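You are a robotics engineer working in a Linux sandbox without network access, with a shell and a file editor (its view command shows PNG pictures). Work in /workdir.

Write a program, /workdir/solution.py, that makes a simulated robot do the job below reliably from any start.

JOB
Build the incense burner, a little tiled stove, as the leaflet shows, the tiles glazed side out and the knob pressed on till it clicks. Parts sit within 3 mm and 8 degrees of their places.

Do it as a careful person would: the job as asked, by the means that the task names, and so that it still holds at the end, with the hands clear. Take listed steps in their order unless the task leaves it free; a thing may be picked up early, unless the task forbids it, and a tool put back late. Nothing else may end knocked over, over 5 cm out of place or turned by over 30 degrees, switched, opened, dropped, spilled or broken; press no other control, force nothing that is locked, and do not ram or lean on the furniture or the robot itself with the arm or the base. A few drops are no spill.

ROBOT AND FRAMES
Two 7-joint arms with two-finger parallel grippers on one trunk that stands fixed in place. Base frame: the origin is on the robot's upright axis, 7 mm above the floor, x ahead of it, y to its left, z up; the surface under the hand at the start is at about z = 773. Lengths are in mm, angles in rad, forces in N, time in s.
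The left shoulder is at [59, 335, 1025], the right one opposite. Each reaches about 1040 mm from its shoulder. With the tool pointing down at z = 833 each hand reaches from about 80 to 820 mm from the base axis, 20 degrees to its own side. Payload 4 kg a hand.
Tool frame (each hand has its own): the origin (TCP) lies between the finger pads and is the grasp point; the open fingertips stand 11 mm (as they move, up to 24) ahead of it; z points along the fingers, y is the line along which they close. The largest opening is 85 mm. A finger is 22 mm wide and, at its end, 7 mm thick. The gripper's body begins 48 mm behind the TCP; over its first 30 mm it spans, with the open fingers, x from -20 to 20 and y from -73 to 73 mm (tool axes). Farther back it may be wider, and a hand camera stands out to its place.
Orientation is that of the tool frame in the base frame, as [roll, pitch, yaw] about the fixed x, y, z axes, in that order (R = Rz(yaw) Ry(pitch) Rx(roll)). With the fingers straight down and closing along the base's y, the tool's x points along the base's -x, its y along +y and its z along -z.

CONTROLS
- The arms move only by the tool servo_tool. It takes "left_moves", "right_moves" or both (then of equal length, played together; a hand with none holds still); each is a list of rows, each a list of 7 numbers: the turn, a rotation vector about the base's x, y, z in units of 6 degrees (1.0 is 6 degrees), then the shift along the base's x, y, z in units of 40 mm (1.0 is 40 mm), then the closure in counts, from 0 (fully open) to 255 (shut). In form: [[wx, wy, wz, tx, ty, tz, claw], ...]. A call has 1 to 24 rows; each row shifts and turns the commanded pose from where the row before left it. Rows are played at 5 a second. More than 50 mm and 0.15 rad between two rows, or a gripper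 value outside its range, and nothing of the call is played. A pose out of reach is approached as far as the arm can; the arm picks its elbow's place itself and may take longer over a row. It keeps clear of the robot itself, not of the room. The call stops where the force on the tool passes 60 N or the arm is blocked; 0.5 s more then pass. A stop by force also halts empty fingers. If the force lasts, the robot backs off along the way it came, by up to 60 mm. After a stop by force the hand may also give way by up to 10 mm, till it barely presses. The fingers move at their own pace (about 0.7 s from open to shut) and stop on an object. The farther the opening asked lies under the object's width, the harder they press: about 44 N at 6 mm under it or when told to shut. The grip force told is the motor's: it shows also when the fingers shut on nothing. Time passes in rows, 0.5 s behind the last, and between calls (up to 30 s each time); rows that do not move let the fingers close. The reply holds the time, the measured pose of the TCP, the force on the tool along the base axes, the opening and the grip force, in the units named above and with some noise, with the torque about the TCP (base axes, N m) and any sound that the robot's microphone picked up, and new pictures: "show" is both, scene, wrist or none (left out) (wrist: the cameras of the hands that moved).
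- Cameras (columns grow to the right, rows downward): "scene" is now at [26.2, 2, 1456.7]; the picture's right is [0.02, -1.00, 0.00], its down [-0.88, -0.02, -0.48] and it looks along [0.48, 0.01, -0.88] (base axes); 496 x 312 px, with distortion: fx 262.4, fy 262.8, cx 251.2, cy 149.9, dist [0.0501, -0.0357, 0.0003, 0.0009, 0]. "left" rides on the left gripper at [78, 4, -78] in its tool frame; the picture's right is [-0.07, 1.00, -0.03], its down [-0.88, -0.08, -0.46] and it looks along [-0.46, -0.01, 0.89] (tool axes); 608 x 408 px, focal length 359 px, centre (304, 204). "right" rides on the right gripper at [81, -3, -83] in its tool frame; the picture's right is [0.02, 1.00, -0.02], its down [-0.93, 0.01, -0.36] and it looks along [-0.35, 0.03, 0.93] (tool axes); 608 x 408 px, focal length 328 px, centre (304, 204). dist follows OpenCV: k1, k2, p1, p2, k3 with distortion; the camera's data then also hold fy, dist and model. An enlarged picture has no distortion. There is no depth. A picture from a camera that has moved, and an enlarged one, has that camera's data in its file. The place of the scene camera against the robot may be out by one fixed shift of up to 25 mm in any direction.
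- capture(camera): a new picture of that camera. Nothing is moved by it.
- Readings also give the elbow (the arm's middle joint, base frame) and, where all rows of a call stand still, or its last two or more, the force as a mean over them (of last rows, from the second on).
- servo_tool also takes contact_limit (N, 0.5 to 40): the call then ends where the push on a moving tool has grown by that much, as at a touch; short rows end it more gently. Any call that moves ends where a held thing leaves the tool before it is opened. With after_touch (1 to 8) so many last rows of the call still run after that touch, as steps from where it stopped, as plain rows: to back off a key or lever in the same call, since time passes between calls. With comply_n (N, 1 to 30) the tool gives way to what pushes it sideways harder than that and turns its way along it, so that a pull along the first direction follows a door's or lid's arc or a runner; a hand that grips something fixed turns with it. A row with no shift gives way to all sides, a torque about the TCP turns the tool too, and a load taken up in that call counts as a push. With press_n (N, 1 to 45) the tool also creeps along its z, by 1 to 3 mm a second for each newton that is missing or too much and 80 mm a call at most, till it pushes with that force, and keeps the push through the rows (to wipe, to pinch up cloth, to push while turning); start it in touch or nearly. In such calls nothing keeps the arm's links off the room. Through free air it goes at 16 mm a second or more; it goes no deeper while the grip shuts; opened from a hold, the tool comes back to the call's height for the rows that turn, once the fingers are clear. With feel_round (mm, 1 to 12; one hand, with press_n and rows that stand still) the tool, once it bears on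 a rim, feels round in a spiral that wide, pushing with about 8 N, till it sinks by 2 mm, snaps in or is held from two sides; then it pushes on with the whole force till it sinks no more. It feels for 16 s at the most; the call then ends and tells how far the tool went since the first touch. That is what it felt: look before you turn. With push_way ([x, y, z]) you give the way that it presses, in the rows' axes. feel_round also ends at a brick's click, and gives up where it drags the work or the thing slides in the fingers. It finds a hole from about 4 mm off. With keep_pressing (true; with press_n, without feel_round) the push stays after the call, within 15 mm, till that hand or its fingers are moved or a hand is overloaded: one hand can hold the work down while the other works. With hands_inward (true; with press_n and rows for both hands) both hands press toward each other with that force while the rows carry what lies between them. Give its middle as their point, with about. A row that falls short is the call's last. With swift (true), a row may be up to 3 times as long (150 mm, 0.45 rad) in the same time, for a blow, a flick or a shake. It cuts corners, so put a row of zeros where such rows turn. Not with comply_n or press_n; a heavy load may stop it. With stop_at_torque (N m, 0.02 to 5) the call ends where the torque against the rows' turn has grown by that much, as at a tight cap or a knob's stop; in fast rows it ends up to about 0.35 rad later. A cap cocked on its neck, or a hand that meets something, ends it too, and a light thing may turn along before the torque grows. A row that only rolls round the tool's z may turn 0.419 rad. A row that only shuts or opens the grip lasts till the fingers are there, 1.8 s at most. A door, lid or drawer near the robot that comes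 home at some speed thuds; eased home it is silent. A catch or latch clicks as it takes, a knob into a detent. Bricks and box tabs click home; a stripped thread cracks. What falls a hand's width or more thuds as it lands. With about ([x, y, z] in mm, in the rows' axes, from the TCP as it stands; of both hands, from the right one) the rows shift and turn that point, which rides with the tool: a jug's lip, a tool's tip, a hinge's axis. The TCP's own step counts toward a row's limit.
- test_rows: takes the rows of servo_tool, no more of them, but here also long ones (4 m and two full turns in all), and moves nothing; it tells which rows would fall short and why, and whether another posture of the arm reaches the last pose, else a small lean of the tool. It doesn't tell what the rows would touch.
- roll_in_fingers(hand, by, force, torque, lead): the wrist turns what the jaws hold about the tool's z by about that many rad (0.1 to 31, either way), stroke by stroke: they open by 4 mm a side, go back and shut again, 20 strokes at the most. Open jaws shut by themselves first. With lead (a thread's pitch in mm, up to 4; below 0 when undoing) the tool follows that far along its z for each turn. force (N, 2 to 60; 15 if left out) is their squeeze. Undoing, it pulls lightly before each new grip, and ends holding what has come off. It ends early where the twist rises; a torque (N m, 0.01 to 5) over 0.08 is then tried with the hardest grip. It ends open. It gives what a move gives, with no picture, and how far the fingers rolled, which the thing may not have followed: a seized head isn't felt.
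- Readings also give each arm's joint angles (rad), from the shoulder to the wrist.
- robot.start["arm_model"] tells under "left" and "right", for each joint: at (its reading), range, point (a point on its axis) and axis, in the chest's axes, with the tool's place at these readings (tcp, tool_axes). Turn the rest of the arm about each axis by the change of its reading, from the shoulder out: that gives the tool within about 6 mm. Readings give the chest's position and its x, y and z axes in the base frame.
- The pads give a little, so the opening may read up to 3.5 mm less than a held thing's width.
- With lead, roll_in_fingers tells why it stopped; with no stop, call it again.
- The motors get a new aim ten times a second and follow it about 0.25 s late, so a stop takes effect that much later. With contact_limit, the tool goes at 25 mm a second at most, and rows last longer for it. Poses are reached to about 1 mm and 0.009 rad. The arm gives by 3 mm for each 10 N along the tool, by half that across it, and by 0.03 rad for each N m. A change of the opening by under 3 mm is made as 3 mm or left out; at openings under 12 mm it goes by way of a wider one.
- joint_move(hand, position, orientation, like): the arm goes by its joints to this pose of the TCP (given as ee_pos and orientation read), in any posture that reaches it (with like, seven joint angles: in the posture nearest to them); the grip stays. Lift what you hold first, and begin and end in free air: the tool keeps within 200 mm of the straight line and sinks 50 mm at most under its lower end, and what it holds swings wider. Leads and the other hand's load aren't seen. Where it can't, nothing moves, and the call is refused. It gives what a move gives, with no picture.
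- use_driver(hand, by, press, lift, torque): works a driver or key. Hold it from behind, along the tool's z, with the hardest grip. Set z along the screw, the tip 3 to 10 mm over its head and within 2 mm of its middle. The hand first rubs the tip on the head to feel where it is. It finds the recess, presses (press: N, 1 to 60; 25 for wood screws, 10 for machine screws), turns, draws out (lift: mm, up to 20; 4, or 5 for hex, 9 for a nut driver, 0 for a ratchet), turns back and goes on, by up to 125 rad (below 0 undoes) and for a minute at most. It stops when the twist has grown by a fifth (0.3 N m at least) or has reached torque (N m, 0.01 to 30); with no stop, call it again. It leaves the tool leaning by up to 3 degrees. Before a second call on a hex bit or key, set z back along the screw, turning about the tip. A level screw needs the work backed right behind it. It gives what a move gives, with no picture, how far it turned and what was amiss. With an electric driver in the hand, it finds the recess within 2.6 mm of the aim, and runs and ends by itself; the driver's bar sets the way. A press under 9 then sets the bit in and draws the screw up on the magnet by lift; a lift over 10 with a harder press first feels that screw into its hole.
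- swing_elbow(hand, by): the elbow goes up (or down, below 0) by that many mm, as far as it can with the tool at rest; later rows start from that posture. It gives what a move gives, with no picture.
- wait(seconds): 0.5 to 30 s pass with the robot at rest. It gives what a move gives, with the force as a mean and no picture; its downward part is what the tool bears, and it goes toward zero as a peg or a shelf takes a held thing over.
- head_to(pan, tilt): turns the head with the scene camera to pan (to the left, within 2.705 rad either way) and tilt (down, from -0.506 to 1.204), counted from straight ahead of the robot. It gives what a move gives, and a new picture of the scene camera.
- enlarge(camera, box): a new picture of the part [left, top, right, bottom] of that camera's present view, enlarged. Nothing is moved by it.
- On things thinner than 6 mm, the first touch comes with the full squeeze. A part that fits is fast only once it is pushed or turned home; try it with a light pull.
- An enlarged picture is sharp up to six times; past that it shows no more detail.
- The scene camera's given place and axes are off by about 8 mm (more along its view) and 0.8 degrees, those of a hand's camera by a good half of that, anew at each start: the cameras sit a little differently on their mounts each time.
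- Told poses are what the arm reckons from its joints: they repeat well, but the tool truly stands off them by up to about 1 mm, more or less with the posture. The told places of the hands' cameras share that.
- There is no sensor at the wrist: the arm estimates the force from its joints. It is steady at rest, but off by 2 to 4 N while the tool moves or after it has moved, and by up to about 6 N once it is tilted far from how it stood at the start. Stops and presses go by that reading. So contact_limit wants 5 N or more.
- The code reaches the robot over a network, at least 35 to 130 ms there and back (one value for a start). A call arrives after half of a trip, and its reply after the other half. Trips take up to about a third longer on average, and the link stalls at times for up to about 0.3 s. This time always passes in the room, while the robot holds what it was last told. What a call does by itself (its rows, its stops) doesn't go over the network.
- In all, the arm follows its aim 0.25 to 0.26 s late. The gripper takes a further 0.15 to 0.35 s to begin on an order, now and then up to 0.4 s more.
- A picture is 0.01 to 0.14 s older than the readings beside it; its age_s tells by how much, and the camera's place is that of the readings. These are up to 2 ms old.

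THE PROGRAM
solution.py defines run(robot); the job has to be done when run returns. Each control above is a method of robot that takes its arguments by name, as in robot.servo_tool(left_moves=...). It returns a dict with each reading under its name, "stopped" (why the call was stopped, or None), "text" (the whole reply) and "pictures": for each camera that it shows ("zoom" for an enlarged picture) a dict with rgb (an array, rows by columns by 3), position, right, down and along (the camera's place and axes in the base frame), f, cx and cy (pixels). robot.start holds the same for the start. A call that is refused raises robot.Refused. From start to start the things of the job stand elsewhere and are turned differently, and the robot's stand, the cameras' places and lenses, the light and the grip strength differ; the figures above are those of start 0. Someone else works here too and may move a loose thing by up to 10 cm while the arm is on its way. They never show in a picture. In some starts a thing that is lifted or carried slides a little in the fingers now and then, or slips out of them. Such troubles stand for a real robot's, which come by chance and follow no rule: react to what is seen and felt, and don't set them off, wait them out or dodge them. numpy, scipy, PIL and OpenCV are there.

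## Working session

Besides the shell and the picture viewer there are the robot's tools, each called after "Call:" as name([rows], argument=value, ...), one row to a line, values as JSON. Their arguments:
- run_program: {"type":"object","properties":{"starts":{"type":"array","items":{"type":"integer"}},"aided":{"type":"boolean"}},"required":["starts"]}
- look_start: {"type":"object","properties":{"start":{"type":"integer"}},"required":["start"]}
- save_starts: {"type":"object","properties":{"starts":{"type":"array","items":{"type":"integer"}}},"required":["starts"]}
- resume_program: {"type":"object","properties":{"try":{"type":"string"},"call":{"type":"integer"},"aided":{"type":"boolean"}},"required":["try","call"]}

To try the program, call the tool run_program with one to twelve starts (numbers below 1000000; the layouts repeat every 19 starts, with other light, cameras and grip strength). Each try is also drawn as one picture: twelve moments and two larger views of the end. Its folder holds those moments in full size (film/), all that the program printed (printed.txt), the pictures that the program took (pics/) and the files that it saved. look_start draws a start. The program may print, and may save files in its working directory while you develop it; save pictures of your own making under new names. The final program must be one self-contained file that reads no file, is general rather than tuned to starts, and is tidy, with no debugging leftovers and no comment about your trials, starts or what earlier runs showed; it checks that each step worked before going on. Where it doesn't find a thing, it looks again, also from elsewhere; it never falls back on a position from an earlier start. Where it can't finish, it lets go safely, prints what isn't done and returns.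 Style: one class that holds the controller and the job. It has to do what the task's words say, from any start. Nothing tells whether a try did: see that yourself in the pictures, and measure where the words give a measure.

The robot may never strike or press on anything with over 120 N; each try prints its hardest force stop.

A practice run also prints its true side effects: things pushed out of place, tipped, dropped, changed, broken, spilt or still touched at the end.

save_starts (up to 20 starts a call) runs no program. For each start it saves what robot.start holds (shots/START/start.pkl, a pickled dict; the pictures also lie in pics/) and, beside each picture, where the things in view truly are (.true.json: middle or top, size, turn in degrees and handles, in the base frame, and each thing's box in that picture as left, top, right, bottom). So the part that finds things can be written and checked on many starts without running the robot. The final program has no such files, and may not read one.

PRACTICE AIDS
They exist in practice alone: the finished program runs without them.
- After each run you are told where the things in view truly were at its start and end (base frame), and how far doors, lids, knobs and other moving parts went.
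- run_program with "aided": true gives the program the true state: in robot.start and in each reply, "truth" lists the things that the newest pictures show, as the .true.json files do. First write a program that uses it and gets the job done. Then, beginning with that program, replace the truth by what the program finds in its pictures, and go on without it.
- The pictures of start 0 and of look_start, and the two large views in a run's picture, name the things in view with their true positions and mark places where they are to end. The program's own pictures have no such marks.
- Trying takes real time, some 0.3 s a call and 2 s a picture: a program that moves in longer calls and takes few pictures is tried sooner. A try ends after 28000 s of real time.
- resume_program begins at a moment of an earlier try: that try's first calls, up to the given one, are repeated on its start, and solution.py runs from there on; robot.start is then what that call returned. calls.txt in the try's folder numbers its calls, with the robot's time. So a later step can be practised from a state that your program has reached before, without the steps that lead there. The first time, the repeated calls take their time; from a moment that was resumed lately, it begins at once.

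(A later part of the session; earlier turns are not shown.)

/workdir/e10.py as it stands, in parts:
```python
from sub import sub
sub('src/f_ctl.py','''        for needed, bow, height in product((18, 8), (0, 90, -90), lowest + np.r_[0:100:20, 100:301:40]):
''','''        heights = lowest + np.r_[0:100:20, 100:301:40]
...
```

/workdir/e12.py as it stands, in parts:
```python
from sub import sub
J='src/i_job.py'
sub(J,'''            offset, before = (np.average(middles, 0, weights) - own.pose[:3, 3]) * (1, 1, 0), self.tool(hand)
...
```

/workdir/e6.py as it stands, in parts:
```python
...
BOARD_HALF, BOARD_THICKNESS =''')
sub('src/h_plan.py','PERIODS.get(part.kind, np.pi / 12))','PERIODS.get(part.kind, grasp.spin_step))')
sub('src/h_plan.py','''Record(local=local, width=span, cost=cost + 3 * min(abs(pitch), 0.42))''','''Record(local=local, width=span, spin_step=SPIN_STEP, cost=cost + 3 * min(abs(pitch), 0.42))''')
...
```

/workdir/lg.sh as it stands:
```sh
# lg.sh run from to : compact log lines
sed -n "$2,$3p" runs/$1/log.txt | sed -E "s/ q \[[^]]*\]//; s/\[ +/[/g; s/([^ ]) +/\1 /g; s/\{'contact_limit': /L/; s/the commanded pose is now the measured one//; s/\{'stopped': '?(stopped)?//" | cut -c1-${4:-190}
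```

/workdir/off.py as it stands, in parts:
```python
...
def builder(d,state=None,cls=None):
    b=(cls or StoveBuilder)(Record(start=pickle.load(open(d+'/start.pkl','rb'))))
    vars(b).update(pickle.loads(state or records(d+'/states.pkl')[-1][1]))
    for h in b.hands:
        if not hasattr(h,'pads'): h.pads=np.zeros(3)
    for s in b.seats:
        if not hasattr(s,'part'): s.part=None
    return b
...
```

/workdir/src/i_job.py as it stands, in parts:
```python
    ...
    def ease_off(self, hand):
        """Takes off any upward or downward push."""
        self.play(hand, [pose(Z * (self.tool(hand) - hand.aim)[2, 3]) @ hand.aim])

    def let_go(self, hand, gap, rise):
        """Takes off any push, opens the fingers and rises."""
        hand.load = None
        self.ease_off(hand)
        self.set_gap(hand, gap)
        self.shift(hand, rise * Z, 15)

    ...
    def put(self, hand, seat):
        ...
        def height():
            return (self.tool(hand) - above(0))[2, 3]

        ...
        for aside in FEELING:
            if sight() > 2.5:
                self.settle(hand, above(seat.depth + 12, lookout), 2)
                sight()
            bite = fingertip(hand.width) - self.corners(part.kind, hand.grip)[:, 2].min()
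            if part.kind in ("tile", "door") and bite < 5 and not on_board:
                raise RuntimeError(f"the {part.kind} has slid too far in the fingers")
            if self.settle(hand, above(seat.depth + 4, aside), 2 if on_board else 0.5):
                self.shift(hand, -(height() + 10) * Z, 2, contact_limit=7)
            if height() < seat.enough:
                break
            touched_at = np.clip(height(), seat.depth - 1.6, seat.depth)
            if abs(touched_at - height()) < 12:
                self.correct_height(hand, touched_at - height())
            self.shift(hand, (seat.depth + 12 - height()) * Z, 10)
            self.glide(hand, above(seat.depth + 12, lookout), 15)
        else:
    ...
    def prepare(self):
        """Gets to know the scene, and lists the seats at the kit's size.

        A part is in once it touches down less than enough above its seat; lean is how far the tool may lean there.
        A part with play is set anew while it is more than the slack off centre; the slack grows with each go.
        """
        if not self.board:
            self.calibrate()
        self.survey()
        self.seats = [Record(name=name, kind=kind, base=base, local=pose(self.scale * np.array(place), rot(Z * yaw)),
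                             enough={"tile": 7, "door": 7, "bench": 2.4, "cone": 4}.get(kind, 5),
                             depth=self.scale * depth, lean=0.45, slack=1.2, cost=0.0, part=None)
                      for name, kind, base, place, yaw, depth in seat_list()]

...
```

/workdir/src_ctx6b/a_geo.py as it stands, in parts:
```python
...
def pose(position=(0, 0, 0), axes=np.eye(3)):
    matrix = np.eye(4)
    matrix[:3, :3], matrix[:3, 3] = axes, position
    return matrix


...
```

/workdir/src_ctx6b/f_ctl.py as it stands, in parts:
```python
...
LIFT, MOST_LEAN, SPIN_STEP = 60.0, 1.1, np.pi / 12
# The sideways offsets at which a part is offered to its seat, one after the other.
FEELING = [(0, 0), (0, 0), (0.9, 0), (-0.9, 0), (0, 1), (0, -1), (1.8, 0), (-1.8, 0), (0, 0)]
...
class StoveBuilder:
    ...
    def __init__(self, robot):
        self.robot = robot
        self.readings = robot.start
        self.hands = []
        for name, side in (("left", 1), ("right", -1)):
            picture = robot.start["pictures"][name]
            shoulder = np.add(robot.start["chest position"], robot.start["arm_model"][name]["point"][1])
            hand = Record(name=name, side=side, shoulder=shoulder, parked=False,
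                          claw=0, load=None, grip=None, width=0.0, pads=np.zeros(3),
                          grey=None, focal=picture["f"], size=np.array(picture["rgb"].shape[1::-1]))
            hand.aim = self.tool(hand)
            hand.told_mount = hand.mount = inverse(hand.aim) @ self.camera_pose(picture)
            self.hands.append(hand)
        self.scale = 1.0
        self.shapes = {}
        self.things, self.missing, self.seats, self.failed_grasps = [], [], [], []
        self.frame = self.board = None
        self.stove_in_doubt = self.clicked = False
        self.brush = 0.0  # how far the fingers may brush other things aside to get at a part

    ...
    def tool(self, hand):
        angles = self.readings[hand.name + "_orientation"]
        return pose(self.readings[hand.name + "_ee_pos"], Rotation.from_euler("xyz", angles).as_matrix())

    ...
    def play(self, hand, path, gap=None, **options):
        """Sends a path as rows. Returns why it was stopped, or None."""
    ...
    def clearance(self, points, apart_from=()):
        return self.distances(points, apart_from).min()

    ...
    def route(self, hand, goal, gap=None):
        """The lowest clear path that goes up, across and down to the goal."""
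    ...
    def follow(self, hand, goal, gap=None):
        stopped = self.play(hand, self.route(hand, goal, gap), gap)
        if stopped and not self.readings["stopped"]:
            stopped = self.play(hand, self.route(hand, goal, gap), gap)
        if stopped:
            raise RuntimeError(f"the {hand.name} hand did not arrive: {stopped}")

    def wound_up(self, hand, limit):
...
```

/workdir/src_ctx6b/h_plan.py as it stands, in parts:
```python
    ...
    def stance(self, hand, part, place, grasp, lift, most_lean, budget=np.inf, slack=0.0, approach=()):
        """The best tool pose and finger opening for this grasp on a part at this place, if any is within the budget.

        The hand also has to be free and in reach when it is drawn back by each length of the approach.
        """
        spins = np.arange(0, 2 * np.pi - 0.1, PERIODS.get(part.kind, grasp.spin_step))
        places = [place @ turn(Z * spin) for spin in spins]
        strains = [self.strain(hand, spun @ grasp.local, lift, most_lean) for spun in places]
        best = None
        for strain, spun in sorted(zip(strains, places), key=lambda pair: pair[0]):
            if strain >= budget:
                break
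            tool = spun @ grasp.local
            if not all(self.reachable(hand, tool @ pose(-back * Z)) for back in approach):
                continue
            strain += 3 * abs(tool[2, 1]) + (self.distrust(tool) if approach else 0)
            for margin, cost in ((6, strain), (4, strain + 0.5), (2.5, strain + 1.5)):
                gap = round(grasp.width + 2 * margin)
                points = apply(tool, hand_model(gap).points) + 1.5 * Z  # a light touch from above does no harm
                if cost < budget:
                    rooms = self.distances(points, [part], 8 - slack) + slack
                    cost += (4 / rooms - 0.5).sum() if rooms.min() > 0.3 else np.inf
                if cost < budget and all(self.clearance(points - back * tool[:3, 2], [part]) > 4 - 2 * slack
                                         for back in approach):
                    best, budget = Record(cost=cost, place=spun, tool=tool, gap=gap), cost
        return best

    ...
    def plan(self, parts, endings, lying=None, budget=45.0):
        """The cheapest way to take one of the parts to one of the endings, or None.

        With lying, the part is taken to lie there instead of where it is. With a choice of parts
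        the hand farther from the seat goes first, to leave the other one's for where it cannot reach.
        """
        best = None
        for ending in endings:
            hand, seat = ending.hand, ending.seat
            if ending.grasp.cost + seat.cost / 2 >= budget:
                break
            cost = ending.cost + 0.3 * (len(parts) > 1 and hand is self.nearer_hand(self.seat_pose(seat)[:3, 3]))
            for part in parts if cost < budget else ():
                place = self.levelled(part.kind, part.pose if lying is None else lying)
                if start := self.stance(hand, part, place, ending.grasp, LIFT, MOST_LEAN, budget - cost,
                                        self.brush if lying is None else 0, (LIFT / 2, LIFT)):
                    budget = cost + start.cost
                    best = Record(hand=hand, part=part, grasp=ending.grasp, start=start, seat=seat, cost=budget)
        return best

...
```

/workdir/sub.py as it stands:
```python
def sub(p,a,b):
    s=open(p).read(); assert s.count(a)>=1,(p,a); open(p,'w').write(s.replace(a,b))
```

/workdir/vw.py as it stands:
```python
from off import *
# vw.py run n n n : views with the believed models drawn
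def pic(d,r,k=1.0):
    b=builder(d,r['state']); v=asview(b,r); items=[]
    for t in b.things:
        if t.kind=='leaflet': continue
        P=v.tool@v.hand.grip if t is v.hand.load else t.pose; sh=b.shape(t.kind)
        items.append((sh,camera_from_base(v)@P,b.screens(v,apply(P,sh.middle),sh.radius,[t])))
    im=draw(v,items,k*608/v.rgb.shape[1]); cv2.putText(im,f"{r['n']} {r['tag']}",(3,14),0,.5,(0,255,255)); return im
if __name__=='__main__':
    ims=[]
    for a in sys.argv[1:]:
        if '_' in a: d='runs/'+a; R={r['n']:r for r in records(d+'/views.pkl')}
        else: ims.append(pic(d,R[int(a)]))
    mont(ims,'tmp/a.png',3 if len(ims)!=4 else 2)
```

```bash
cd /workdir && python vw.py 027_start102 90 91 92 93 94 95; n=$(grep -n "put #.* <knob" runs/027_start102/log.txt | head -1 | cut -d: -f1); sh lg.sh 027_start102 $((n-22)) $((n+12)) 190 | grep  '= measure <'
```

```text
  = measure <fit knob q0.83 s1.00 c0.91 n96 v[-0.28 0.06 0.01 0. -0. 0. ] [533.51 -22.4 784.48] z[-0. 0. 1.] y-58.2> 0.0s
  = measure <fit knob q0.83 s1.00 c0.91 n96 v[1.41 1.1 0.01 0. -0. 0. ] [533.5 -22.41 784.48] z[-0. 0. 1.] y-58.2> 0.0s
  = measure <fit knob q0.83 s1.00 c0.91 n96 v[-1.95 -0.99 0.01 0. -0. 0. ] [533.54 -22.4 784.48] z[-0. 0. 1.] y-58.3> 0.0s
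  = measure <fit knob q0.83 s1.00 c0.91 n95 v[-0.02 -0.02 0. 0. -0. 0. ] [533.53 -22.42 784.49] z[-0. 0. 1.] y-58.3> 0.0s
  = measure <fit knob q0.79 s0.92 c0.91 n114 v[-0.67 0.9 0.02 -0. -0. -0. ] [532.85 -21.51 784.29] z[-0. 0. 1.] y136.7> 0.0s
  = measure <fit knob q0.79 s0.93 c0.90 n114 v[-2.02 -0.53 0.02 -0. -0. 0. ] [532.86 -21.48 784.29] z[-0. 0. 1.] y136.8> 0.0s
  = measure <fit knob q0.79 s0.92 c0.91 n114 v[0.69 2.35 0.02 -0. -0. -0. ] [532.83 -21.52 784.29] z[-0. 0. 1.] y136.6> 0.0s
  = measure <fit knob q0.80 s0.94 c0.90 n114 v[0.01 0.02 0.01 -0. -0. 0. ] [532.86 -21.48 784.3 ] z[-0. 0. 1.] y136.8> 0.0s
   = measure <fit knob q0.51 s0.66 c0.88 n68 v[-0.74 -0.02 -0.03 -0. -0. -0. ] [540.74 137.94 965.69] z[0. 0. 1.] y103.5> 0.0s
```

View /workdir/tmp/a.png

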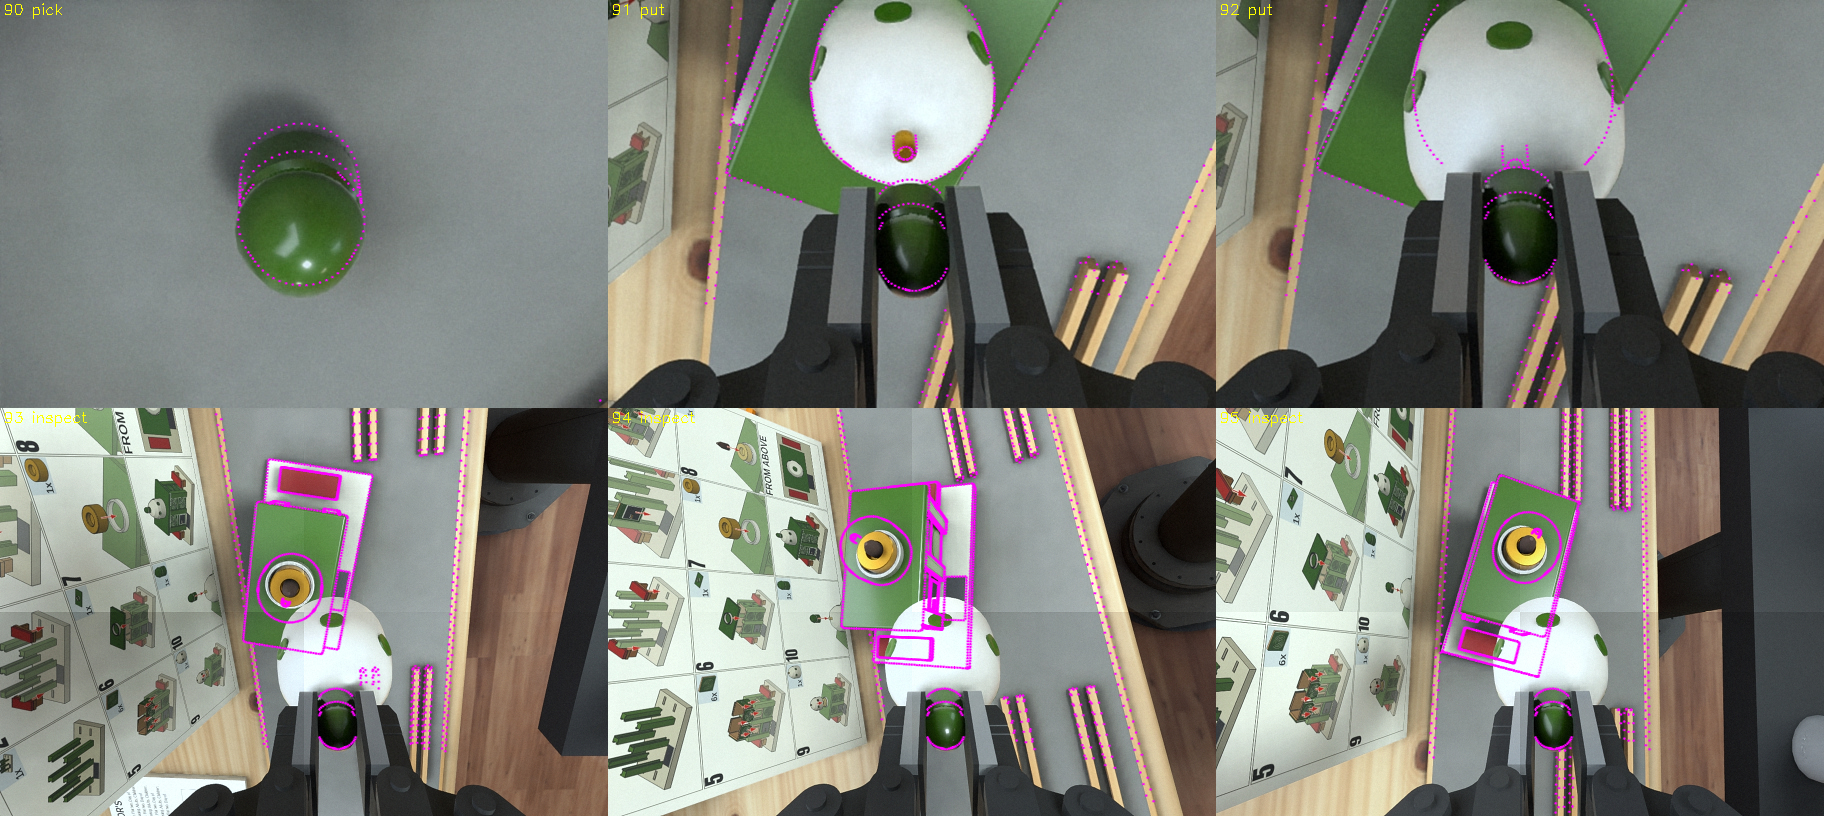

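```bash
cd /workdir && grep -n "cone" runs/027_start100/log.txt | head -8 | cut -c1-260; grep -n "slipped" runs/027_start100/log.txt | cut -c1-120; n=$(grep -n "fill #.* <dish" runs/027_start100/log.txt | head -1 | cut -d: -f1); sh lg.sh 027_start100 $((n)) $((n+50)) 190 | grep -v '= measure <' 
```

```text
56: = search [<fit cone q0.86 s0.97 c0.89 n192 v[ 0.    0.01  0.78 -0.   -0.01  0.01] [472.97 -42.97 783.99] z[-0.01  0.    1.  ] y0.7>] 1.9s
535:  = measure <fit cone q0.00 s0.08 c0.00 n314 v[-0.14 -0.38 -0.01 -0.   -0.    0.  ] [472.85 -43.35 783.98] z[-0.01  0.    1.  ] y0.7> 0.3s
536:  = improve <fit cone q0.00 s0.07 c0.00 n294 v[ 0.02 -0.11 -0.02  0.    0.01  0.02] [472.57 -39.04 784.86] z[ 0.02 -0.39  0.92] y1.9> 0.4s
537:  lose #421 <cone [472.97 -42.97 783.99] z[-0.01  0.    1.  ] y0.7> [472.9  -42.94 795.24]
540: find_again #421 <cone> [571.85  48.54 871.01] z[-0. -0.  1.] y-79.6
552:  = measure <fit cone q0.04 s0.29 c0.01 n168 v[1.09 2.55 0.32 0.01 0.01 0.  ] [572.83  51.17 871.34] z[ 0.01 -0.01  1.  ] y-79.5> 0.0s
578:  = measure <fit cone q0.02 s0.16 c0.01 n177 v[-0.2  -1.17  0.02 -0.    0.   -0.  ] [571.62  47.33 871.03] z[0. 0. 1.] y-79.6> 0.0s
639: find_again #538 <cone> [571.87  48.34 886.61] z[ 0. -0.  1.] y-79.1
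221:  !! pick the tile slipped from the right hand
222: !! fill the tile slipped from the right hand
524:  !! put the cornice slipped from the left hand
525: !! fill the cornice slipped from the left hand
635:  !! pick the dish slipped from the left hand
636: !! fill the dish slipped from the left hand
fill #531 <dish dish>
 pick #531 <plan left <dish [396.73 43.19 783.22] z[0.01 -0.02 1. ] y-1.4> to dish cost 0.6 w33.6 gap46 [0. 0. 31.96] z[0. 0. -1.] y180.0>
   . l #532 6 [396.82 43.01 875.02] err [-0.22 0.19 0.28] F [0.5, -1.5, 0.1] gap 46.4 0.1 t 796.6 
   view 90 pick
   . l #535 7 [397.42 42.69 815.04] err [-0.22 -0.19 0.26] F [-0.4, -1.7, 1.8] gap 46.4 0.1 t 801.0 L8} 
   . l #536 1 [397.42 42.69 815.04] err [-0.02 -0.49 0.46] F [-0.3, -1.7, 1.9] gap 33.7 38.4 t 802.6 
  lose #537 <dish [397.34 42.47 783.08] z[0. 0. 1.] y58.4> [397.1 43.2 871.9]
   . l #537 5 [397.42 42.69 875.04] err [-0.32 0.51 -3.14] F [-0.1, -0.6, -1.2] gap 0.0 30.6 t 804.1  in row 5 (left hand): the held thing left the tool; ', 'stopped in row 5 (left hand)': '
  !! pick the dish slipped from the left hand
 !! fill the dish slipped from the left hand
recover #537
fill #538 <dish dish>
 find_again #538 <cone> [571.87 48.34 886.61] z[0. -0. 1.] y-79.1
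   . l #539 8 [584.79 205.79 1020.86] err [0.21 0.61 0.44] F [-0.3, -1.1, -1.2] gap 85.1 0.1 t 807.4 
   view 91 find_again
   . l #545 7 [434.02 165.17 1018.02] err [-0.12 -0.27 -0.62] F [0.9, 0.3, 0.4] gap 85.1 0.0 t 810.9 
   view 92 find_again
   . l #551 6 [450.66 364.47 1018. ] err [0.44 -0.67 0.7 ] F [-1.6, -0.5, -0.2] gap 85.1 0.0 t 815.0 
   view 93 find_again
   . l #557 5 [561.49 367.51 1028.11] err [-0.49 0.19 -0.01] F [-1.4, 0.8, -1.3] gap 85.1 0.0 t 818.1 
   view 94 find_again
   . l #563 5 [535.81 507.66 1030.06] err [0.49 -0.16 0.94] F [-0.8, 0.1, -0.5] gap 85.1 0.0 t 821.4 
   view 95 find_again
   . l #569 6 [389.7 535.2 1054.8] err [-0.2 0. 0. ] F [0.4, -1.1, -0.1] gap 85.1 0.1 t 824.7 
   . r #570 12 [557.13 -127.39 1016.5 ] err [-0.63 -0.71 -1.9 ] F [0.2, -1.4, -0.3] gap 85.1 0.0 t 828.4 
   view 96 find_again
   . r #576 7 [418.37 -86.15 1011.67] err [-1.07 -0.55 -1.17] F [1.7, 1.3, -2.4] gap 85.1 0.1 t 831.9 
   view 97 find_again
   . r #582 6 [401.73 -285.45 1011.69] err [-1.33 -0.65 -1.99] F [1.6, 0.8, -2.1] gap 85.1 0.0 t 836.2 
   view 98 find_again
   . r #588 7 [543.82 -286.83 1016.52] err [-1.72 -0.07 -0.72] F [-0.3, -0.7, -0.7] gap 85.1 0.0 t 840.5 
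   view 99 find_again
   . r #594 5 [460.74 -428.83 1024.37] err [-0.44 0.43 -1.77] F [0.2, 0.4, -1.2] gap 85.1 0.1 t 844.4 
   view 100 find_again
  = search [] 9.0s
  = search [] 17.3s
  = search [] 0.2s
 find_again #599 <dish> [571.87 48.34 886.61] z[0. -0. 1.] y-79.1
   . r #600 6 [389.5 -535.5 1054.8] err [-0.1 0.8 -1.5] F [-0.5, 1.1, -0.8] gap 85.1 0.0 t 874.1 
   . l #601 13 [392.78 40.73 985.77] err [0.62 0.57 -0.07] F [-0.7, -0.3, -1.5] gap 85.1 0.0 t 878.0 
   view 101 find_again
   . l #607 7 [357.17 138.35 957.62] err [0.93 -0.25 -0.92] F [-0.3, 0.3, -1.6] gap 85.1 0.1 t 882.5 
   view 102 find_again
   . l #613 7 [432.63 135.92 959.86] err [0.67 0.18 -0.86] F [0.0, 0.6, -1.5] gap 85.1 0.0 t 886.0 
   view 103 find_again
```

```bash
cd /workdir && sh lg.sh 027_start100 508 560 200 | grep -v '= measure <' | cut -c1-200; for s in 101 83; do n=$(grep -n "slipped" runs/027_start$s/log.txt | head -1 | cut -d: -f1); sh lg.sh 027_start$s $((n-16)) $((n)) 210 | grep -v '= measure <'; done
```

```text
   view 67 pick
   . l #396 8 [587.83 405.67 821.96] err [-0.73 0.33 -0.76] F [-0.7, -1.2, -0.4] gap 53.3 0.1 t 656.9 L8} 
   . l #397 1 [587.83 405.67 821.96] err [-0.33 0.53 -0.56] F [-1.3, -0.8, -1.1] gap 40.0 38.0 t 658.7 
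   . l #398 5 [587.83 405.67 881.96] err [-0.73 0.43 0.04] F [-1.0, -1.2, -3.8] gap 40.0 37.6 t 660.3 
 put #398 <left> <cornice cornice>
   . l #399 15 [519.43 19.54 938.75] err [0.27 -0.34 -0.45] F [-1.0, -0.7, -1.5] gap 40.0 37.7 t 664.0 
   view 68 put
  = measure_level <fit frame q0.40 s0.78 c0.20 n879 v[1.78 0.31 0. 0. -0. -0. ] [563.59 47.1 783.06] z[-0. -0. 1.] y-79.6> 0.2s
  sight_load #401 <left> <>
  = sight_load 1.65 0.3s
  lose #402 <cornice [587.91 405.89 783.07] z[-0. -0. 1.] y132.7> [539.7 31.3 931.6]
   . l #402 8 [570.43 47.82 920.75] err [-30.73 -16.52 10.85] F [-0.9, -2.2, -0.9] gap 29.5 0.1 t 667.1 L8}  in row 4 (left hand): the held thing left the tool; ', 'stopped in row 4 (left hand)': 'the
  !! put the cornice slipped from the left hand
 !! fill the cornice slipped from the left hand
recover #402
fill #403 <cornice cornice>
 find_again #403 <cornice> [571.85 48.54 871.01] z[-0. -0. 1.] y-79.6
   . l #404 17 [535.38 28.83 985.77] err [-0.48 0.87 0.93] F [-0.5, -0.6, -1.8] gap 85.1 0.0 t 672.2 
   view 69 find_again
   . l #410 7 [499.77 126.45 957.62] err [-0.07 -0.15 0.18] F [-1.6, -0.4, -0.3] gap 85.1 0.0 t 676.4 
   view 70 find_again
   . l #416 7 [575.23 124.02 959.86] err [-0.13 0.48 0.04] F [-1.1, 0.9, -1.3] gap 85.1 0.0 t 679.8 
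   view 71 find_again
  = improve <fit cone q0.00 s0.07 c0.00 n294 v[0.02 -0.11 -0.02 0. 0.01 0.02] [472.57 -39.04 784.86] z[0.02 -0.39 0.92] y1.9> 0.4s
  lose #421 <cone [472.97 -42.97 783.99] z[-0.01 0. 1. ] y0.7> [472.9 -42.94 795.24]
  = search [<fit cornice q0.85 s0.91 c0.89 n897 v[-0.07 -0.09 0. -0. 0. -0. ] [468.57 20.75 783.06] z[0. 0. 1.] y99.0>] 2.1s
 find_again #421 <cone> [571.85 48.54 871.01] z[-0. -0. 1.] y-79.6
   . l #422 12 [389.7 535.2 1054.8] err [-0.5 0.3 0.1] F [-0.8, -0.9, -0.5] gap 85.1 0.0 t 687.4 
   . r #424 14 [466.09 -30.61 977.36] err [-0.69 -0.19 -2.26] F [0.2, -0.6, -0.1] gap 85.1 0.1 t 694.8 
   view 72 find_again
   . r #430 7 [429.83 -125.78 954.03] err [-0.43 -0.72 -0.93] F [1.9, 0.1, -1.6] gap 85.1 0.1 t 698.2 
   view 73 find_again
   . r #436 7 [506.29 -122.84 957.56] err [-0.59 -0.76 -1.76] F [-0.7, -2.2, 0.0] gap 85.1 0.0 t 701.7 
   view 74 find_again
  = improve <fit dish q0.69 s0.84 c0.67 n365 v[-0.19 0.55 0.16 0.02 0.01 0.01] [396.73 43.19 783.22] z[0.01 -0.02 1. ] y-1.4> 0.0s
  = improve <fit cornice q0.88 s0.90 c0.98 n841 v[-0.1 0.34 -0.05 0. -0. 0. ] [468.51 21.13 783.02] z[-0. -0. 1.] y99.1> 0.0s
  = search [] 1.2s
  = search [] 4.6s
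  = search [] 0.1s
   . r #442 12 [389.5 -535.5 1054.8] err [-0.4 -0.7 -2.2] F [-0.5, -0.3, -1.9] gap 85.1 0.0 t 712.5 
   . l #443 11 [584.79 205.79 1020.86] err [-0.19 1.61 -0.26] F [-0.8, -0.3, -0.7] gap 85.1 0.0 t 716.0 
   view 75 find_again
   . l #449 7 [434.02 165.17 1018.02] err [-0.52 1.63 -0.12] F [-1.0, -0.6, -0.3] gap 85.1 0.1 t 719.6 
   view 76 find_again
fill #373 <cornice cornice>
 pick #373 <plan left <cornice [481.72 316.95 778.81] z[-0. 0. 1.] y54.3> to cornice cost 0.0 w44.0 gap56 [0. 0. 39.52] z[0. 0. -1.] y-108.0>
   . r #374 17 [388. -535. 1054.9] err [0.3 0.2 -1.8] F [-0.6, 0.6, 0.3] gap 19.6 0.0 t 629.4 
   . l #375 9 [481.71 316.97 879.03] err [0.09 0.23 -0.43] F [1.5, 1.7, 0.0] gap 56.3 0.1 t 631.8 
   view 66 pick
   . l #378 7 [481.91 316.37 819.07] err [0.29 -0.37 -0.27] F [1.6, -0.4, 0.1] gap 56.3 0.0 t 636.1 L8} 
   . l #379 1 [481.91 316.37 819.07] err [0.09 -0.17 -0.47] F [0.3, 0.1, 0.3] gap 42.8 65.9 t 638.0 
  lose #380 <cornice [481.91 316.71 779.54] z[0. 0. 1.] y54.3> [481.4 316.2 879.2]
   . l #380 5 [481.91 316.37 879.07] err [-0.51 -0.17 0.13] F [2.0, 2.1, 0.7] gap 31.9 0.2 t 639.6  in row 5 (left hand): the held thing left the tool; ', 'stopped in row 5 (left hand)': 'the held thing left th
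  !! pick the cornice slipped from the left hand
  = measure_top True 0.4s
  OFF cone [-0.12 -0.15] axis [0.14 0.05] fill
fill #458 <dome dome>
 pick #458 <plan right <dome [624.79 -211.53 784.44] z[0. 0. 1.] y-1.4> to dome cost 0.5 w53.2 gap65 [1.82 0. 29.36] z[-0.14 0. -0.99] y180.0>
   . l #459 19 [394.2 526.5 1054.9] err [-0.9 0.2 0.1] F [0.0, -2.0, 0.8] gap 24.4 0.0 t 725.0 
   . r #460 16 [614.61 -211.28 873.21] err [0.69 0.08 -0.11] F [-0.2, 0.4, -0.4] gap 65.6 0.1 t 729.6 
   view 80 pick
   . r #463 7 [622.23 -211.79 813.86] err [0.77 -0.11 0.54] F [1.6, -1.1, 0.4] gap 65.6 0.0 t 734.5 L8} 
   . r #464 1 [622.23 -211.79 813.86] err [0.87 0.09 0.84] F [2.5, -0.7, -0.5] gap 51.6 81.0 t 736.4 
  lose #465 <dome [624.32 -212.04 784.52] z[-0. -0. 1.] y177.9> [622.4 -211.7 874.9]
   . r #465 5 [622.23 -211.79 873.86] err [0.17 0.09 1.04] F [3.1, 1.3, -4.4] gap 40.8 0.1 t 737.9  in row 5 (right hand): the held thing left the tool; ', 'stopped in row 5 (right hand)': 'the held thing left 
  !! pick the dome slipped from the right hand
```

```bash
cd /workdir && grep -c slipped runs/01[3-6]*/printed.txt runs/02[1267]*/printed.txt | sed 's/runs.//; s/.printed.txt//' | tr '\n' ' '; echo; cat runs/01[3-6]*/printed.txt runs/02[1267]*/printed.txt | grep slipped | cut -d' ' -f2 | sort | uniq -c
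```

```text
013_start0:0 013_start1:0 013_start2:0 013_start3:0 013_start4:0 013_start5:1 013_start6:0 013_start7:0 013_start8:0 015_start20:0 015_start21:0 015_start24:0 015_start25:1 015_start26:0 015_start27:0 016_start19:0 016_start22:0 016_start23:0 016_start45:0 016_start46:0 021_start77:0 021_start78:0 021_start79:0 021_start80:1 021_start81:0 021_start82:0 022_start103:0 022_start25:0 022_start80:1 022_start83:1 022_start95:0 022_start97:0 026_start103:0 026_start80:2 026_start83:0 026_start96:0 026_start98:0 026_start99:0 027_start100:3 027_start101:1 027_start102:0 027_start103:0 027_start83:1 027_start96:0 
      2 cornice
      1 dish
      3 dome
      2 knob
      4 tile
```

```bash
cd /workdir; python - <<'E'
from sub import sub
sub('src/f_ctl.py','''        stopped = self.play(hand, self.route(hand, goal, gap), gap)
        if stopped and not self.readings["stopped"]:
            stopped = self.play(hand, self.route(hand, goal, gap), gap)
        if stopped:
            raise RuntimeError(f"the {hand.name} hand did not arrive: {stopped}")
''','''        """Goes along a route. A hand that has been held up feels its way from then on, until it next lets go."""
        for _ in range(2):
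            options = {"contact_limit": 15} if hand.wary else {}
            if not (stopped := self.play(hand, self.route(hand, goal, gap), gap, **options)):
                return
            hand.wary = True
        raise RuntimeError(f"the {hand.name} hand did not arrive: {stopped}")
''')
sub('src/f_ctl.py','shoulder=shoulder, parked=False,','shoulder=shoulder, parked=False, wary=False,')
sub('src/i_job.py','''        hand.load = None
        self.ease_off(hand)''','''        hand.load, hand.wary = None, False
        self.ease_off(hand)''')
sub('src/i_job.py','''-(height() + 10) * Z, 2, contact_limit=7)''','''-(height() + 10) * Z, 2, contact_limit=13 if seat.name == "knob" else 7)''')
sub('src/i_job.py','''"bench": 2.4, "cone": 4}''','''"bench": 2.4, "cone": 4, "knob": 6.5}''')
E
grep -n '.\{121,\}' src/*.py
for s in 96 103 83 100 101 102; do echo == $s; grep "OFF\|FINAL" runs/027_start$s/log.txt | sed -E 's/ +/ /g; s/axis.*\] //; s/OFF //; s/centre//; s/fill/|\n/' | tr -d '\n'; echo; done; grep -h "fit plinth" runs/027_start*/log.txt | awk '{print $6,$8}' | tr '\n' ' '; n=$(grep -n "did not get" runs/027_start96/log.txt | head -1 | cut -d: -f1); sh lg.sh 027_start96 $((n-20)) $((n)) 210
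```

```text
== 96
 cornice [-0.23 -0.79]  cornice [-0.23 -0.79]  cornice [-0.15 -0.01]  cornice [-0.18 0.38] | dish [-1.52 1.35]  dish [-1.52 1.35]  dish [-0.6 0.98]  dish [-0.6 0.98]  dish [-0.42 0.9 ]  dish [-0.42 0.9 ]  dish [ 0.43 -1.03] | cone [ 0.26 -0.78]  cone [ 0.26 -0.78]  cone [0.24 0.14]  cone [ 0.71 -0.59] | dome [ 0.51 -0.21]  dome [ 0.92 -0.91] | dome [ 0.29 -1.77]  dome [ 0.29 -1.77]  dome [-0.44 -0.47] FINAL 1.011 cor[ 1.6 -0.6 93.4] dom[ 1.2 -0.4 109.5] ben[85.2 0.1 10.7] ben[-85.5 -0.3 9.5] kno[ 1.1 -0.3 160.7]
== 103
 cornice [-0.53 0.17]  cornice [-0.58 0.17] | dish [ 0.71 -0.34] | cone [0.72 0.2 ]  cone [ 0.62 -0.09] | dome [ 0.63 -0.02]  dome [ 0.46 -0.3 ] | dome [0.62 0.26] FINAL 0.963 cor[ 0.2 -0.9 89.3] dom[ 0.2 -0.6 104.1] ben[-81.9 0.2 9.1] ben[82. 0.1 8.8] kno[ 0.5 -1. 152.5]
== 83
 cornice [-0.31 -0.06]  cornice [-0.23 -0.2 ] | dish [-0.97 0.37]  dish [-0.97 0.37]  dish [-0.26 0.2 ]  dish [ 1.05 -0.49] | cone [ 1.14 -0.29]  cone [ 1.14 -0.29]  cone [-0.28 -0.37]  cone [-0.12 -0.15] | dome [0.9 0.65]  dome [0.9 0.65]  dome [ 0.04 -0.33]  dome [-0.17 -0.2 ] | dome [ 0.16 -0.09] FINAL 0.968 cor[-0.4 0.4 89.3] ben[82.4 -0.4 9.3] ben[-81.6 0.3 10. ] kno[ -0.3 -0.3 153.6] dom[ -0.4 -0.1 104.8]
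== 100
 cornice [0.5 0.17]  cornice [-0.14 -0.08] | dish [0.52 0.26]  dish [ 0.46 -0.08] |
== 101
 cornice [-0.01 -0.42]  cornice [-0.61 -0.09] | dish [ 0. -1.09]  dish [ 0. -1.09]  dish [-0.18 0.06]  dish [ 0.74 -0. ] | cone [ 0.51 -0.7 ]  cone [ 0.51 -0.7 ]  cone [-0.23 -0.15]  cone [-0.07 0.11] | dome [ 0.2 -0.06]  dome [ 0.06 -0.18] | dome [-1.23 -0.12]  dome [-1.23 -0.12]  dome [ 0.26 -0.12] FINAL 1.023 dom[ 0.6 1. 110.6] ben[86.4 0.5 9.2] ben[-87.3 0.2 10.1] kno[ 0.6 1.1 162. ] cor[ 0.6 0.1 93.9]
== 102
 cornice [-0.07 -0.32]  cornice [-0.69 -0.39] | dish [-0.28 -2.07]  dish [-0.28 -2.07]  dish [-0.02 -0.51]  dish [0.04 0.99] | cone [-0.91 1.39]  cone [-0.91 1.39]  cone [0.87 0.06]  cone [0.87 0.06]  cone [-0.54 -0.05]  cone [-1.45 -0.64] | dome [-0.23 -0.39]  dome [-0.33 -0.41] |
s0.99 n434 s0.98 n486 s1.00 n306 s0.98 n309 s0.93 n349 s0.94 n395 s0.95 n334 s0.95 n334 s0.95 n353 s1.00 n95 s0.99 n98 s0.99 n115 s0.77 n412 s0.95 n413 s1.00 n487 s1.00 n476 s0.97 n331 s0.96 n342 s1.00 n235 s1.00 n238 s1.00 n269 s1.00 n503 s1.00 n349 s1.00 n350 s1.00 n347 s0.99 n285 s0.71 n335 s0.99 n413 s0.85 n444 s1.00 n232 s0.97 n370 s0.79 n488 s0.99 n451 s1.00 n329 s1.00 n254 s0.98 n329 s0.98 n342 s0.98 n314 s0.98 n170 s0.79 n356 s0.83 n237 s0.79 n366 s0.81 n389 s0.99 n124 s1.00 n122 s1.00 n267 s1.00 n279 s0.99 n314 s0.99 n317 s0.98 n326 s0.82 n254 s0.82 n256 s0.83 n255 s0.89 n266 s0.89 n317 s0.92 n315 s0.92 n319 s0.91 n263 s0.91 n282 s1.00 n406 s0.83 n407    = measure_level <fit dome q0.70 s0.79 c0.89 n201 v[0.01 1.96 0. 0. -0. 0.02] [538.17 77.29 902.12] z[-0. -0. 1.] y-149.3> 0.1s
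   = measure <fit plinth q0.44 s0.91 c0.18 n282 v[-1.05 2.32 -0. 0. 0. -0. ] [532.36 71.6 793.11] z[0.01 0. 1. ] y-29.4> 0.0s
  = measure_top True 0.5s
  OFF dome [0.92 -0.91] axis [1.45 -2.07] fill
fill #495 <knob knob>
 detour #495 [<knob [509.93 -126.94 801.14] z[-0.71 -0.7 0. ] y-141.1>] <knob knob>
 = detour <plan left <knob [509.93 -126.94 801.14] z[-0.71 -0.7 0. ] y-141.1> to free spot cost 9.7 w15.9 gap24 [17.26 0. 22.72] z[-0.78 0. -0.62] y180.0> 9.0s
 pick #495 <plan left <knob [509.93 -126.94 801.14] z[-0.71 -0.7 0. ] y-141.1> to free spot cost 9.7 w15.9 gap24 [17.26 0. 22.72] z[-0.78 0. -0.62] y180.0>
   . r #496 17 [390.2 -535.2 1055. ] err [-0.9 -1.2 0.4] F [-0.7, 0.1, -0.2] gap 68.5 0.1 t 755.9 
   . l #497 20 [467.18 -169.06 865.39] err [-1.78 1.56 0.01] F [0.4, 2.7, -0.3] gap 23.9 0.0 t 760.7 
   view 88 pick
  = measure <fit knob q0.82 s0.98 c0.87 n116 v[-1.11 1.16 0.02 0. -0. 0.03] [508.62 -125.58 801.16] z[-0.69 -0.72 -0. ] y-120.2> 0.1s
  = measure <fit knob q0.82 s0.99 c0.87 n116 v[-2.5 2.55 0.02 0. -0. 0.03] [508.6 -125.59 801.16] z[-0.69 -0.72 -0. ] y-145.1> 0.0s
  = measure <fit knob q0.82 s0.98 c0.87 n116 v[0.27 -0.28 0.02 0. -0. 0.03] [508.61 -125.58 801.16] z[-0.69 -0.72 -0. ] y-132.0> 0.0s
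  = measure <fit knob q0.82 s0.98 c0.87 n116 v[-0.03 0.02 0.01 0. -0. 0. ] [508.56 -125.57 801.17] z[-0.69 -0.72 -0. ] y-134.9> 0.0s
   . l #500 8 [493.19 -142.08 818.55] err [-6.69 -5.52 11.45] F [0.1, 1.3, 0.3] gap 23.9 0.0 t 764.9 L8} "stopped in row 8 (left hand): the force on the tool changed by as much as was asked; the commanded pose 
   . l #501 1 [486.71 -148.22 830. ] err [-0.11 0.02 0.3 ] F [0.5, 0.7, -0.3] gap 23.9 0.0 t 765.7 
   . l #502 1 [486.71 -148.22 830. ] err [-0.21 -0.08 0.3 ] F [0.5, 0.2, -0.6] gap 23.9 0.1 t 766.4 
   . l #503 5 [486.71 -148.22 890. ] err [0.29 -0.18 0.4 ] F [-0.1, 1.6, -1.5] gap 23.9 0.0 t 768.0 
  lose #503 <knob [508.56 -125.57 801.17] z[-0.69 -0.72 -0. ] y-134.9> [501.17 -133.32 801.17]
  !! pick the fingers did not get the knob
```

```bash
cd /workdir && python vw.py 027_start96 88 89 92; n=$(grep -n "did not get" runs/027_start96/log.txt | head -1 | cut -d: -f1); sh lg.sh 027_start96 $((n+1)) $((n+30)) 210 | grep -v "= measure <\|view"
```

```text
 !! fill the fingers did not get the knob
recover #503
fill #504 <knob knob>
 find_again #504 <knob> [538.12 77.18 951.14] z[-0. -0. 1.] y-149.3
   . l #505 19 [390.8 535.5 1055. ] err [0. 0.3 -0.6] F [-2.8, 0.4, 1.0] gap 23.9 0.1 t 773.7 
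   . r #506 12 [508.62 -123.46 994.76] err [-0.22 -0.14 1.04] F [0.0, -0.2, 1.1] gap 85.2 0.1 t 776.7 
   . r #512 7 [471.04 -220.14 973.03] err [-0.74 -1.26 0.37] F [0.2, 0.0, 1.4] gap 85.2 0.1 t 780.1 
   . r #518 7 [549.23 -219.99 969.16] err [-0.73 -1.21 0.44] F [-0.1, -1.7, 2.5] gap 85.2 0.1 t 783.5 
  = search [<fit knob q0.67 s0.71 c0.94 n383 v[0.01 -0.01 0. 0. -0. -0. ] [509.03 -126.2 801.14] z[-0.71 -0.71 -0. ] y45.8>] 0.5s
 detour #523 [<knob [509.03 -126.2 801.14] z[-0.71 -0.71 -0. ] y45.8>] <knob knob>
 = detour <plan right <knob [509.03 -126.2 801.14] z[-0.71 -0.71 -0. ] y45.8> to free spot cost 15.3 w16.1 gap21 [-18.02 0. 9.11] z[1. 0. -0.] y180.0> 16.3s
 pick #523 <plan right <knob [509.03 -126.2 801.14] z[-0.71 -0.71 -0. ] y45.8> to free spot cost 15.3 w16.1 gap21 [-18.02 0. 9.11] z[1. 0. -0.] y180.0>
   . r #524 10 [502.53 -132.66 879.16] err [-0.63 -0.74 1.14] F [0.0, -1.0, -0.1] gap 20.8 0.0 t 804.4 
   . r #527 8 [502.46 -132.96 819.17] err [0.04 -0.64 -0.67] F [-0.6, -0.5, 1.4] gap 20.8 0.0 t 808.7 L8} 
   . r #528 1 [502.46 -132.96 819.17] err [0.04 -0.74 0.53] F [0.4, 0.6, 2.3] gap 16.1 65.5 t 809.9 
   . r #529 5 [502.46 -132.96 879.17] err [0.84 -0.54 0.43] F [0.4, -1.2, 0.3] gap 16.1 65.2 t 811.5 
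 put #529 <right> <free spot>
   . r #530 7 [613.56 -103.66 841.74] err [0.44 -0.84 0.36] F [0.1, -0.1, 0.6] gap 16.1 65.5 t 813.5 
  sight_load #532 <right> <>
```

View /workdir/tmp/a.png

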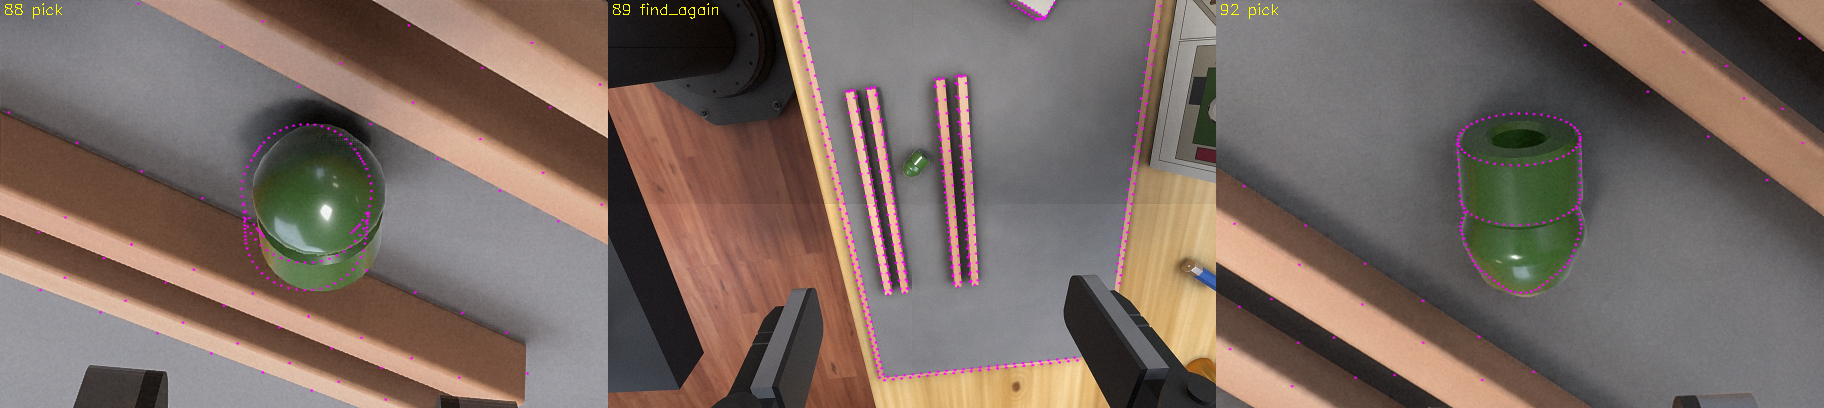

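```bash
cd /workdir && python - <<'E'
from sub import sub
sub('src/h_plan.py','''                if cost < budget and all(self.clearance(points - back * tool[:3, 2], [part]) > 4 - 2 * slack
                                         for back in approach):''','''                if cost < budget and all(self.clearance(points - back * tool[:3, 2], [part]) > room - 2 * slack
                                         for back, room in approach):''')
sub('src/h_plan.py','''pose(-back * Z)) for back in approach):''','''pose(-back * Z)) for back, _ in approach):''')
sub('src/h_plan.py','''        The hand also has to be free and in reach when it is drawn back by each length of the approach.''','''        The approach lists lengths by which the hand is drawn back, and the room that it needs there.''')
sub('src/h_plan.py','''else 0, (LIFT / 2, LIFT)):''','''else 0, APPROACH):''')
sub('src/f_ctl.py','''# The sideways offsets''','''# The room that the hand needs at some distances on its way to a part.
APPROACH = (LIFT / 4, 0.5), (LIFT / 2, 4), (LIFT, 4)
# The sideways offsets''')
sub('off.py',"        if not hasattr(h,'pads'): h.pads=np.zeros(3)\n","        if not hasattr(h,'pads'): h.pads=np.zeros(3)\n        h.wary=False\n")
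E
grep -n '.\{121,\}' src/*.py; sh mk.sh; cat > offs.sh <<'E'
for d in "$@"; do echo == $d; grep "OFF.*fill\|FINAL" runs/$d/log.txt | sed -E 's/ +/ /g; s/axis.*\] //; s/OFF //; s/centre//; s/fill//' | tr -d '\n'; echo; done
E
```

```text
(no output)
```

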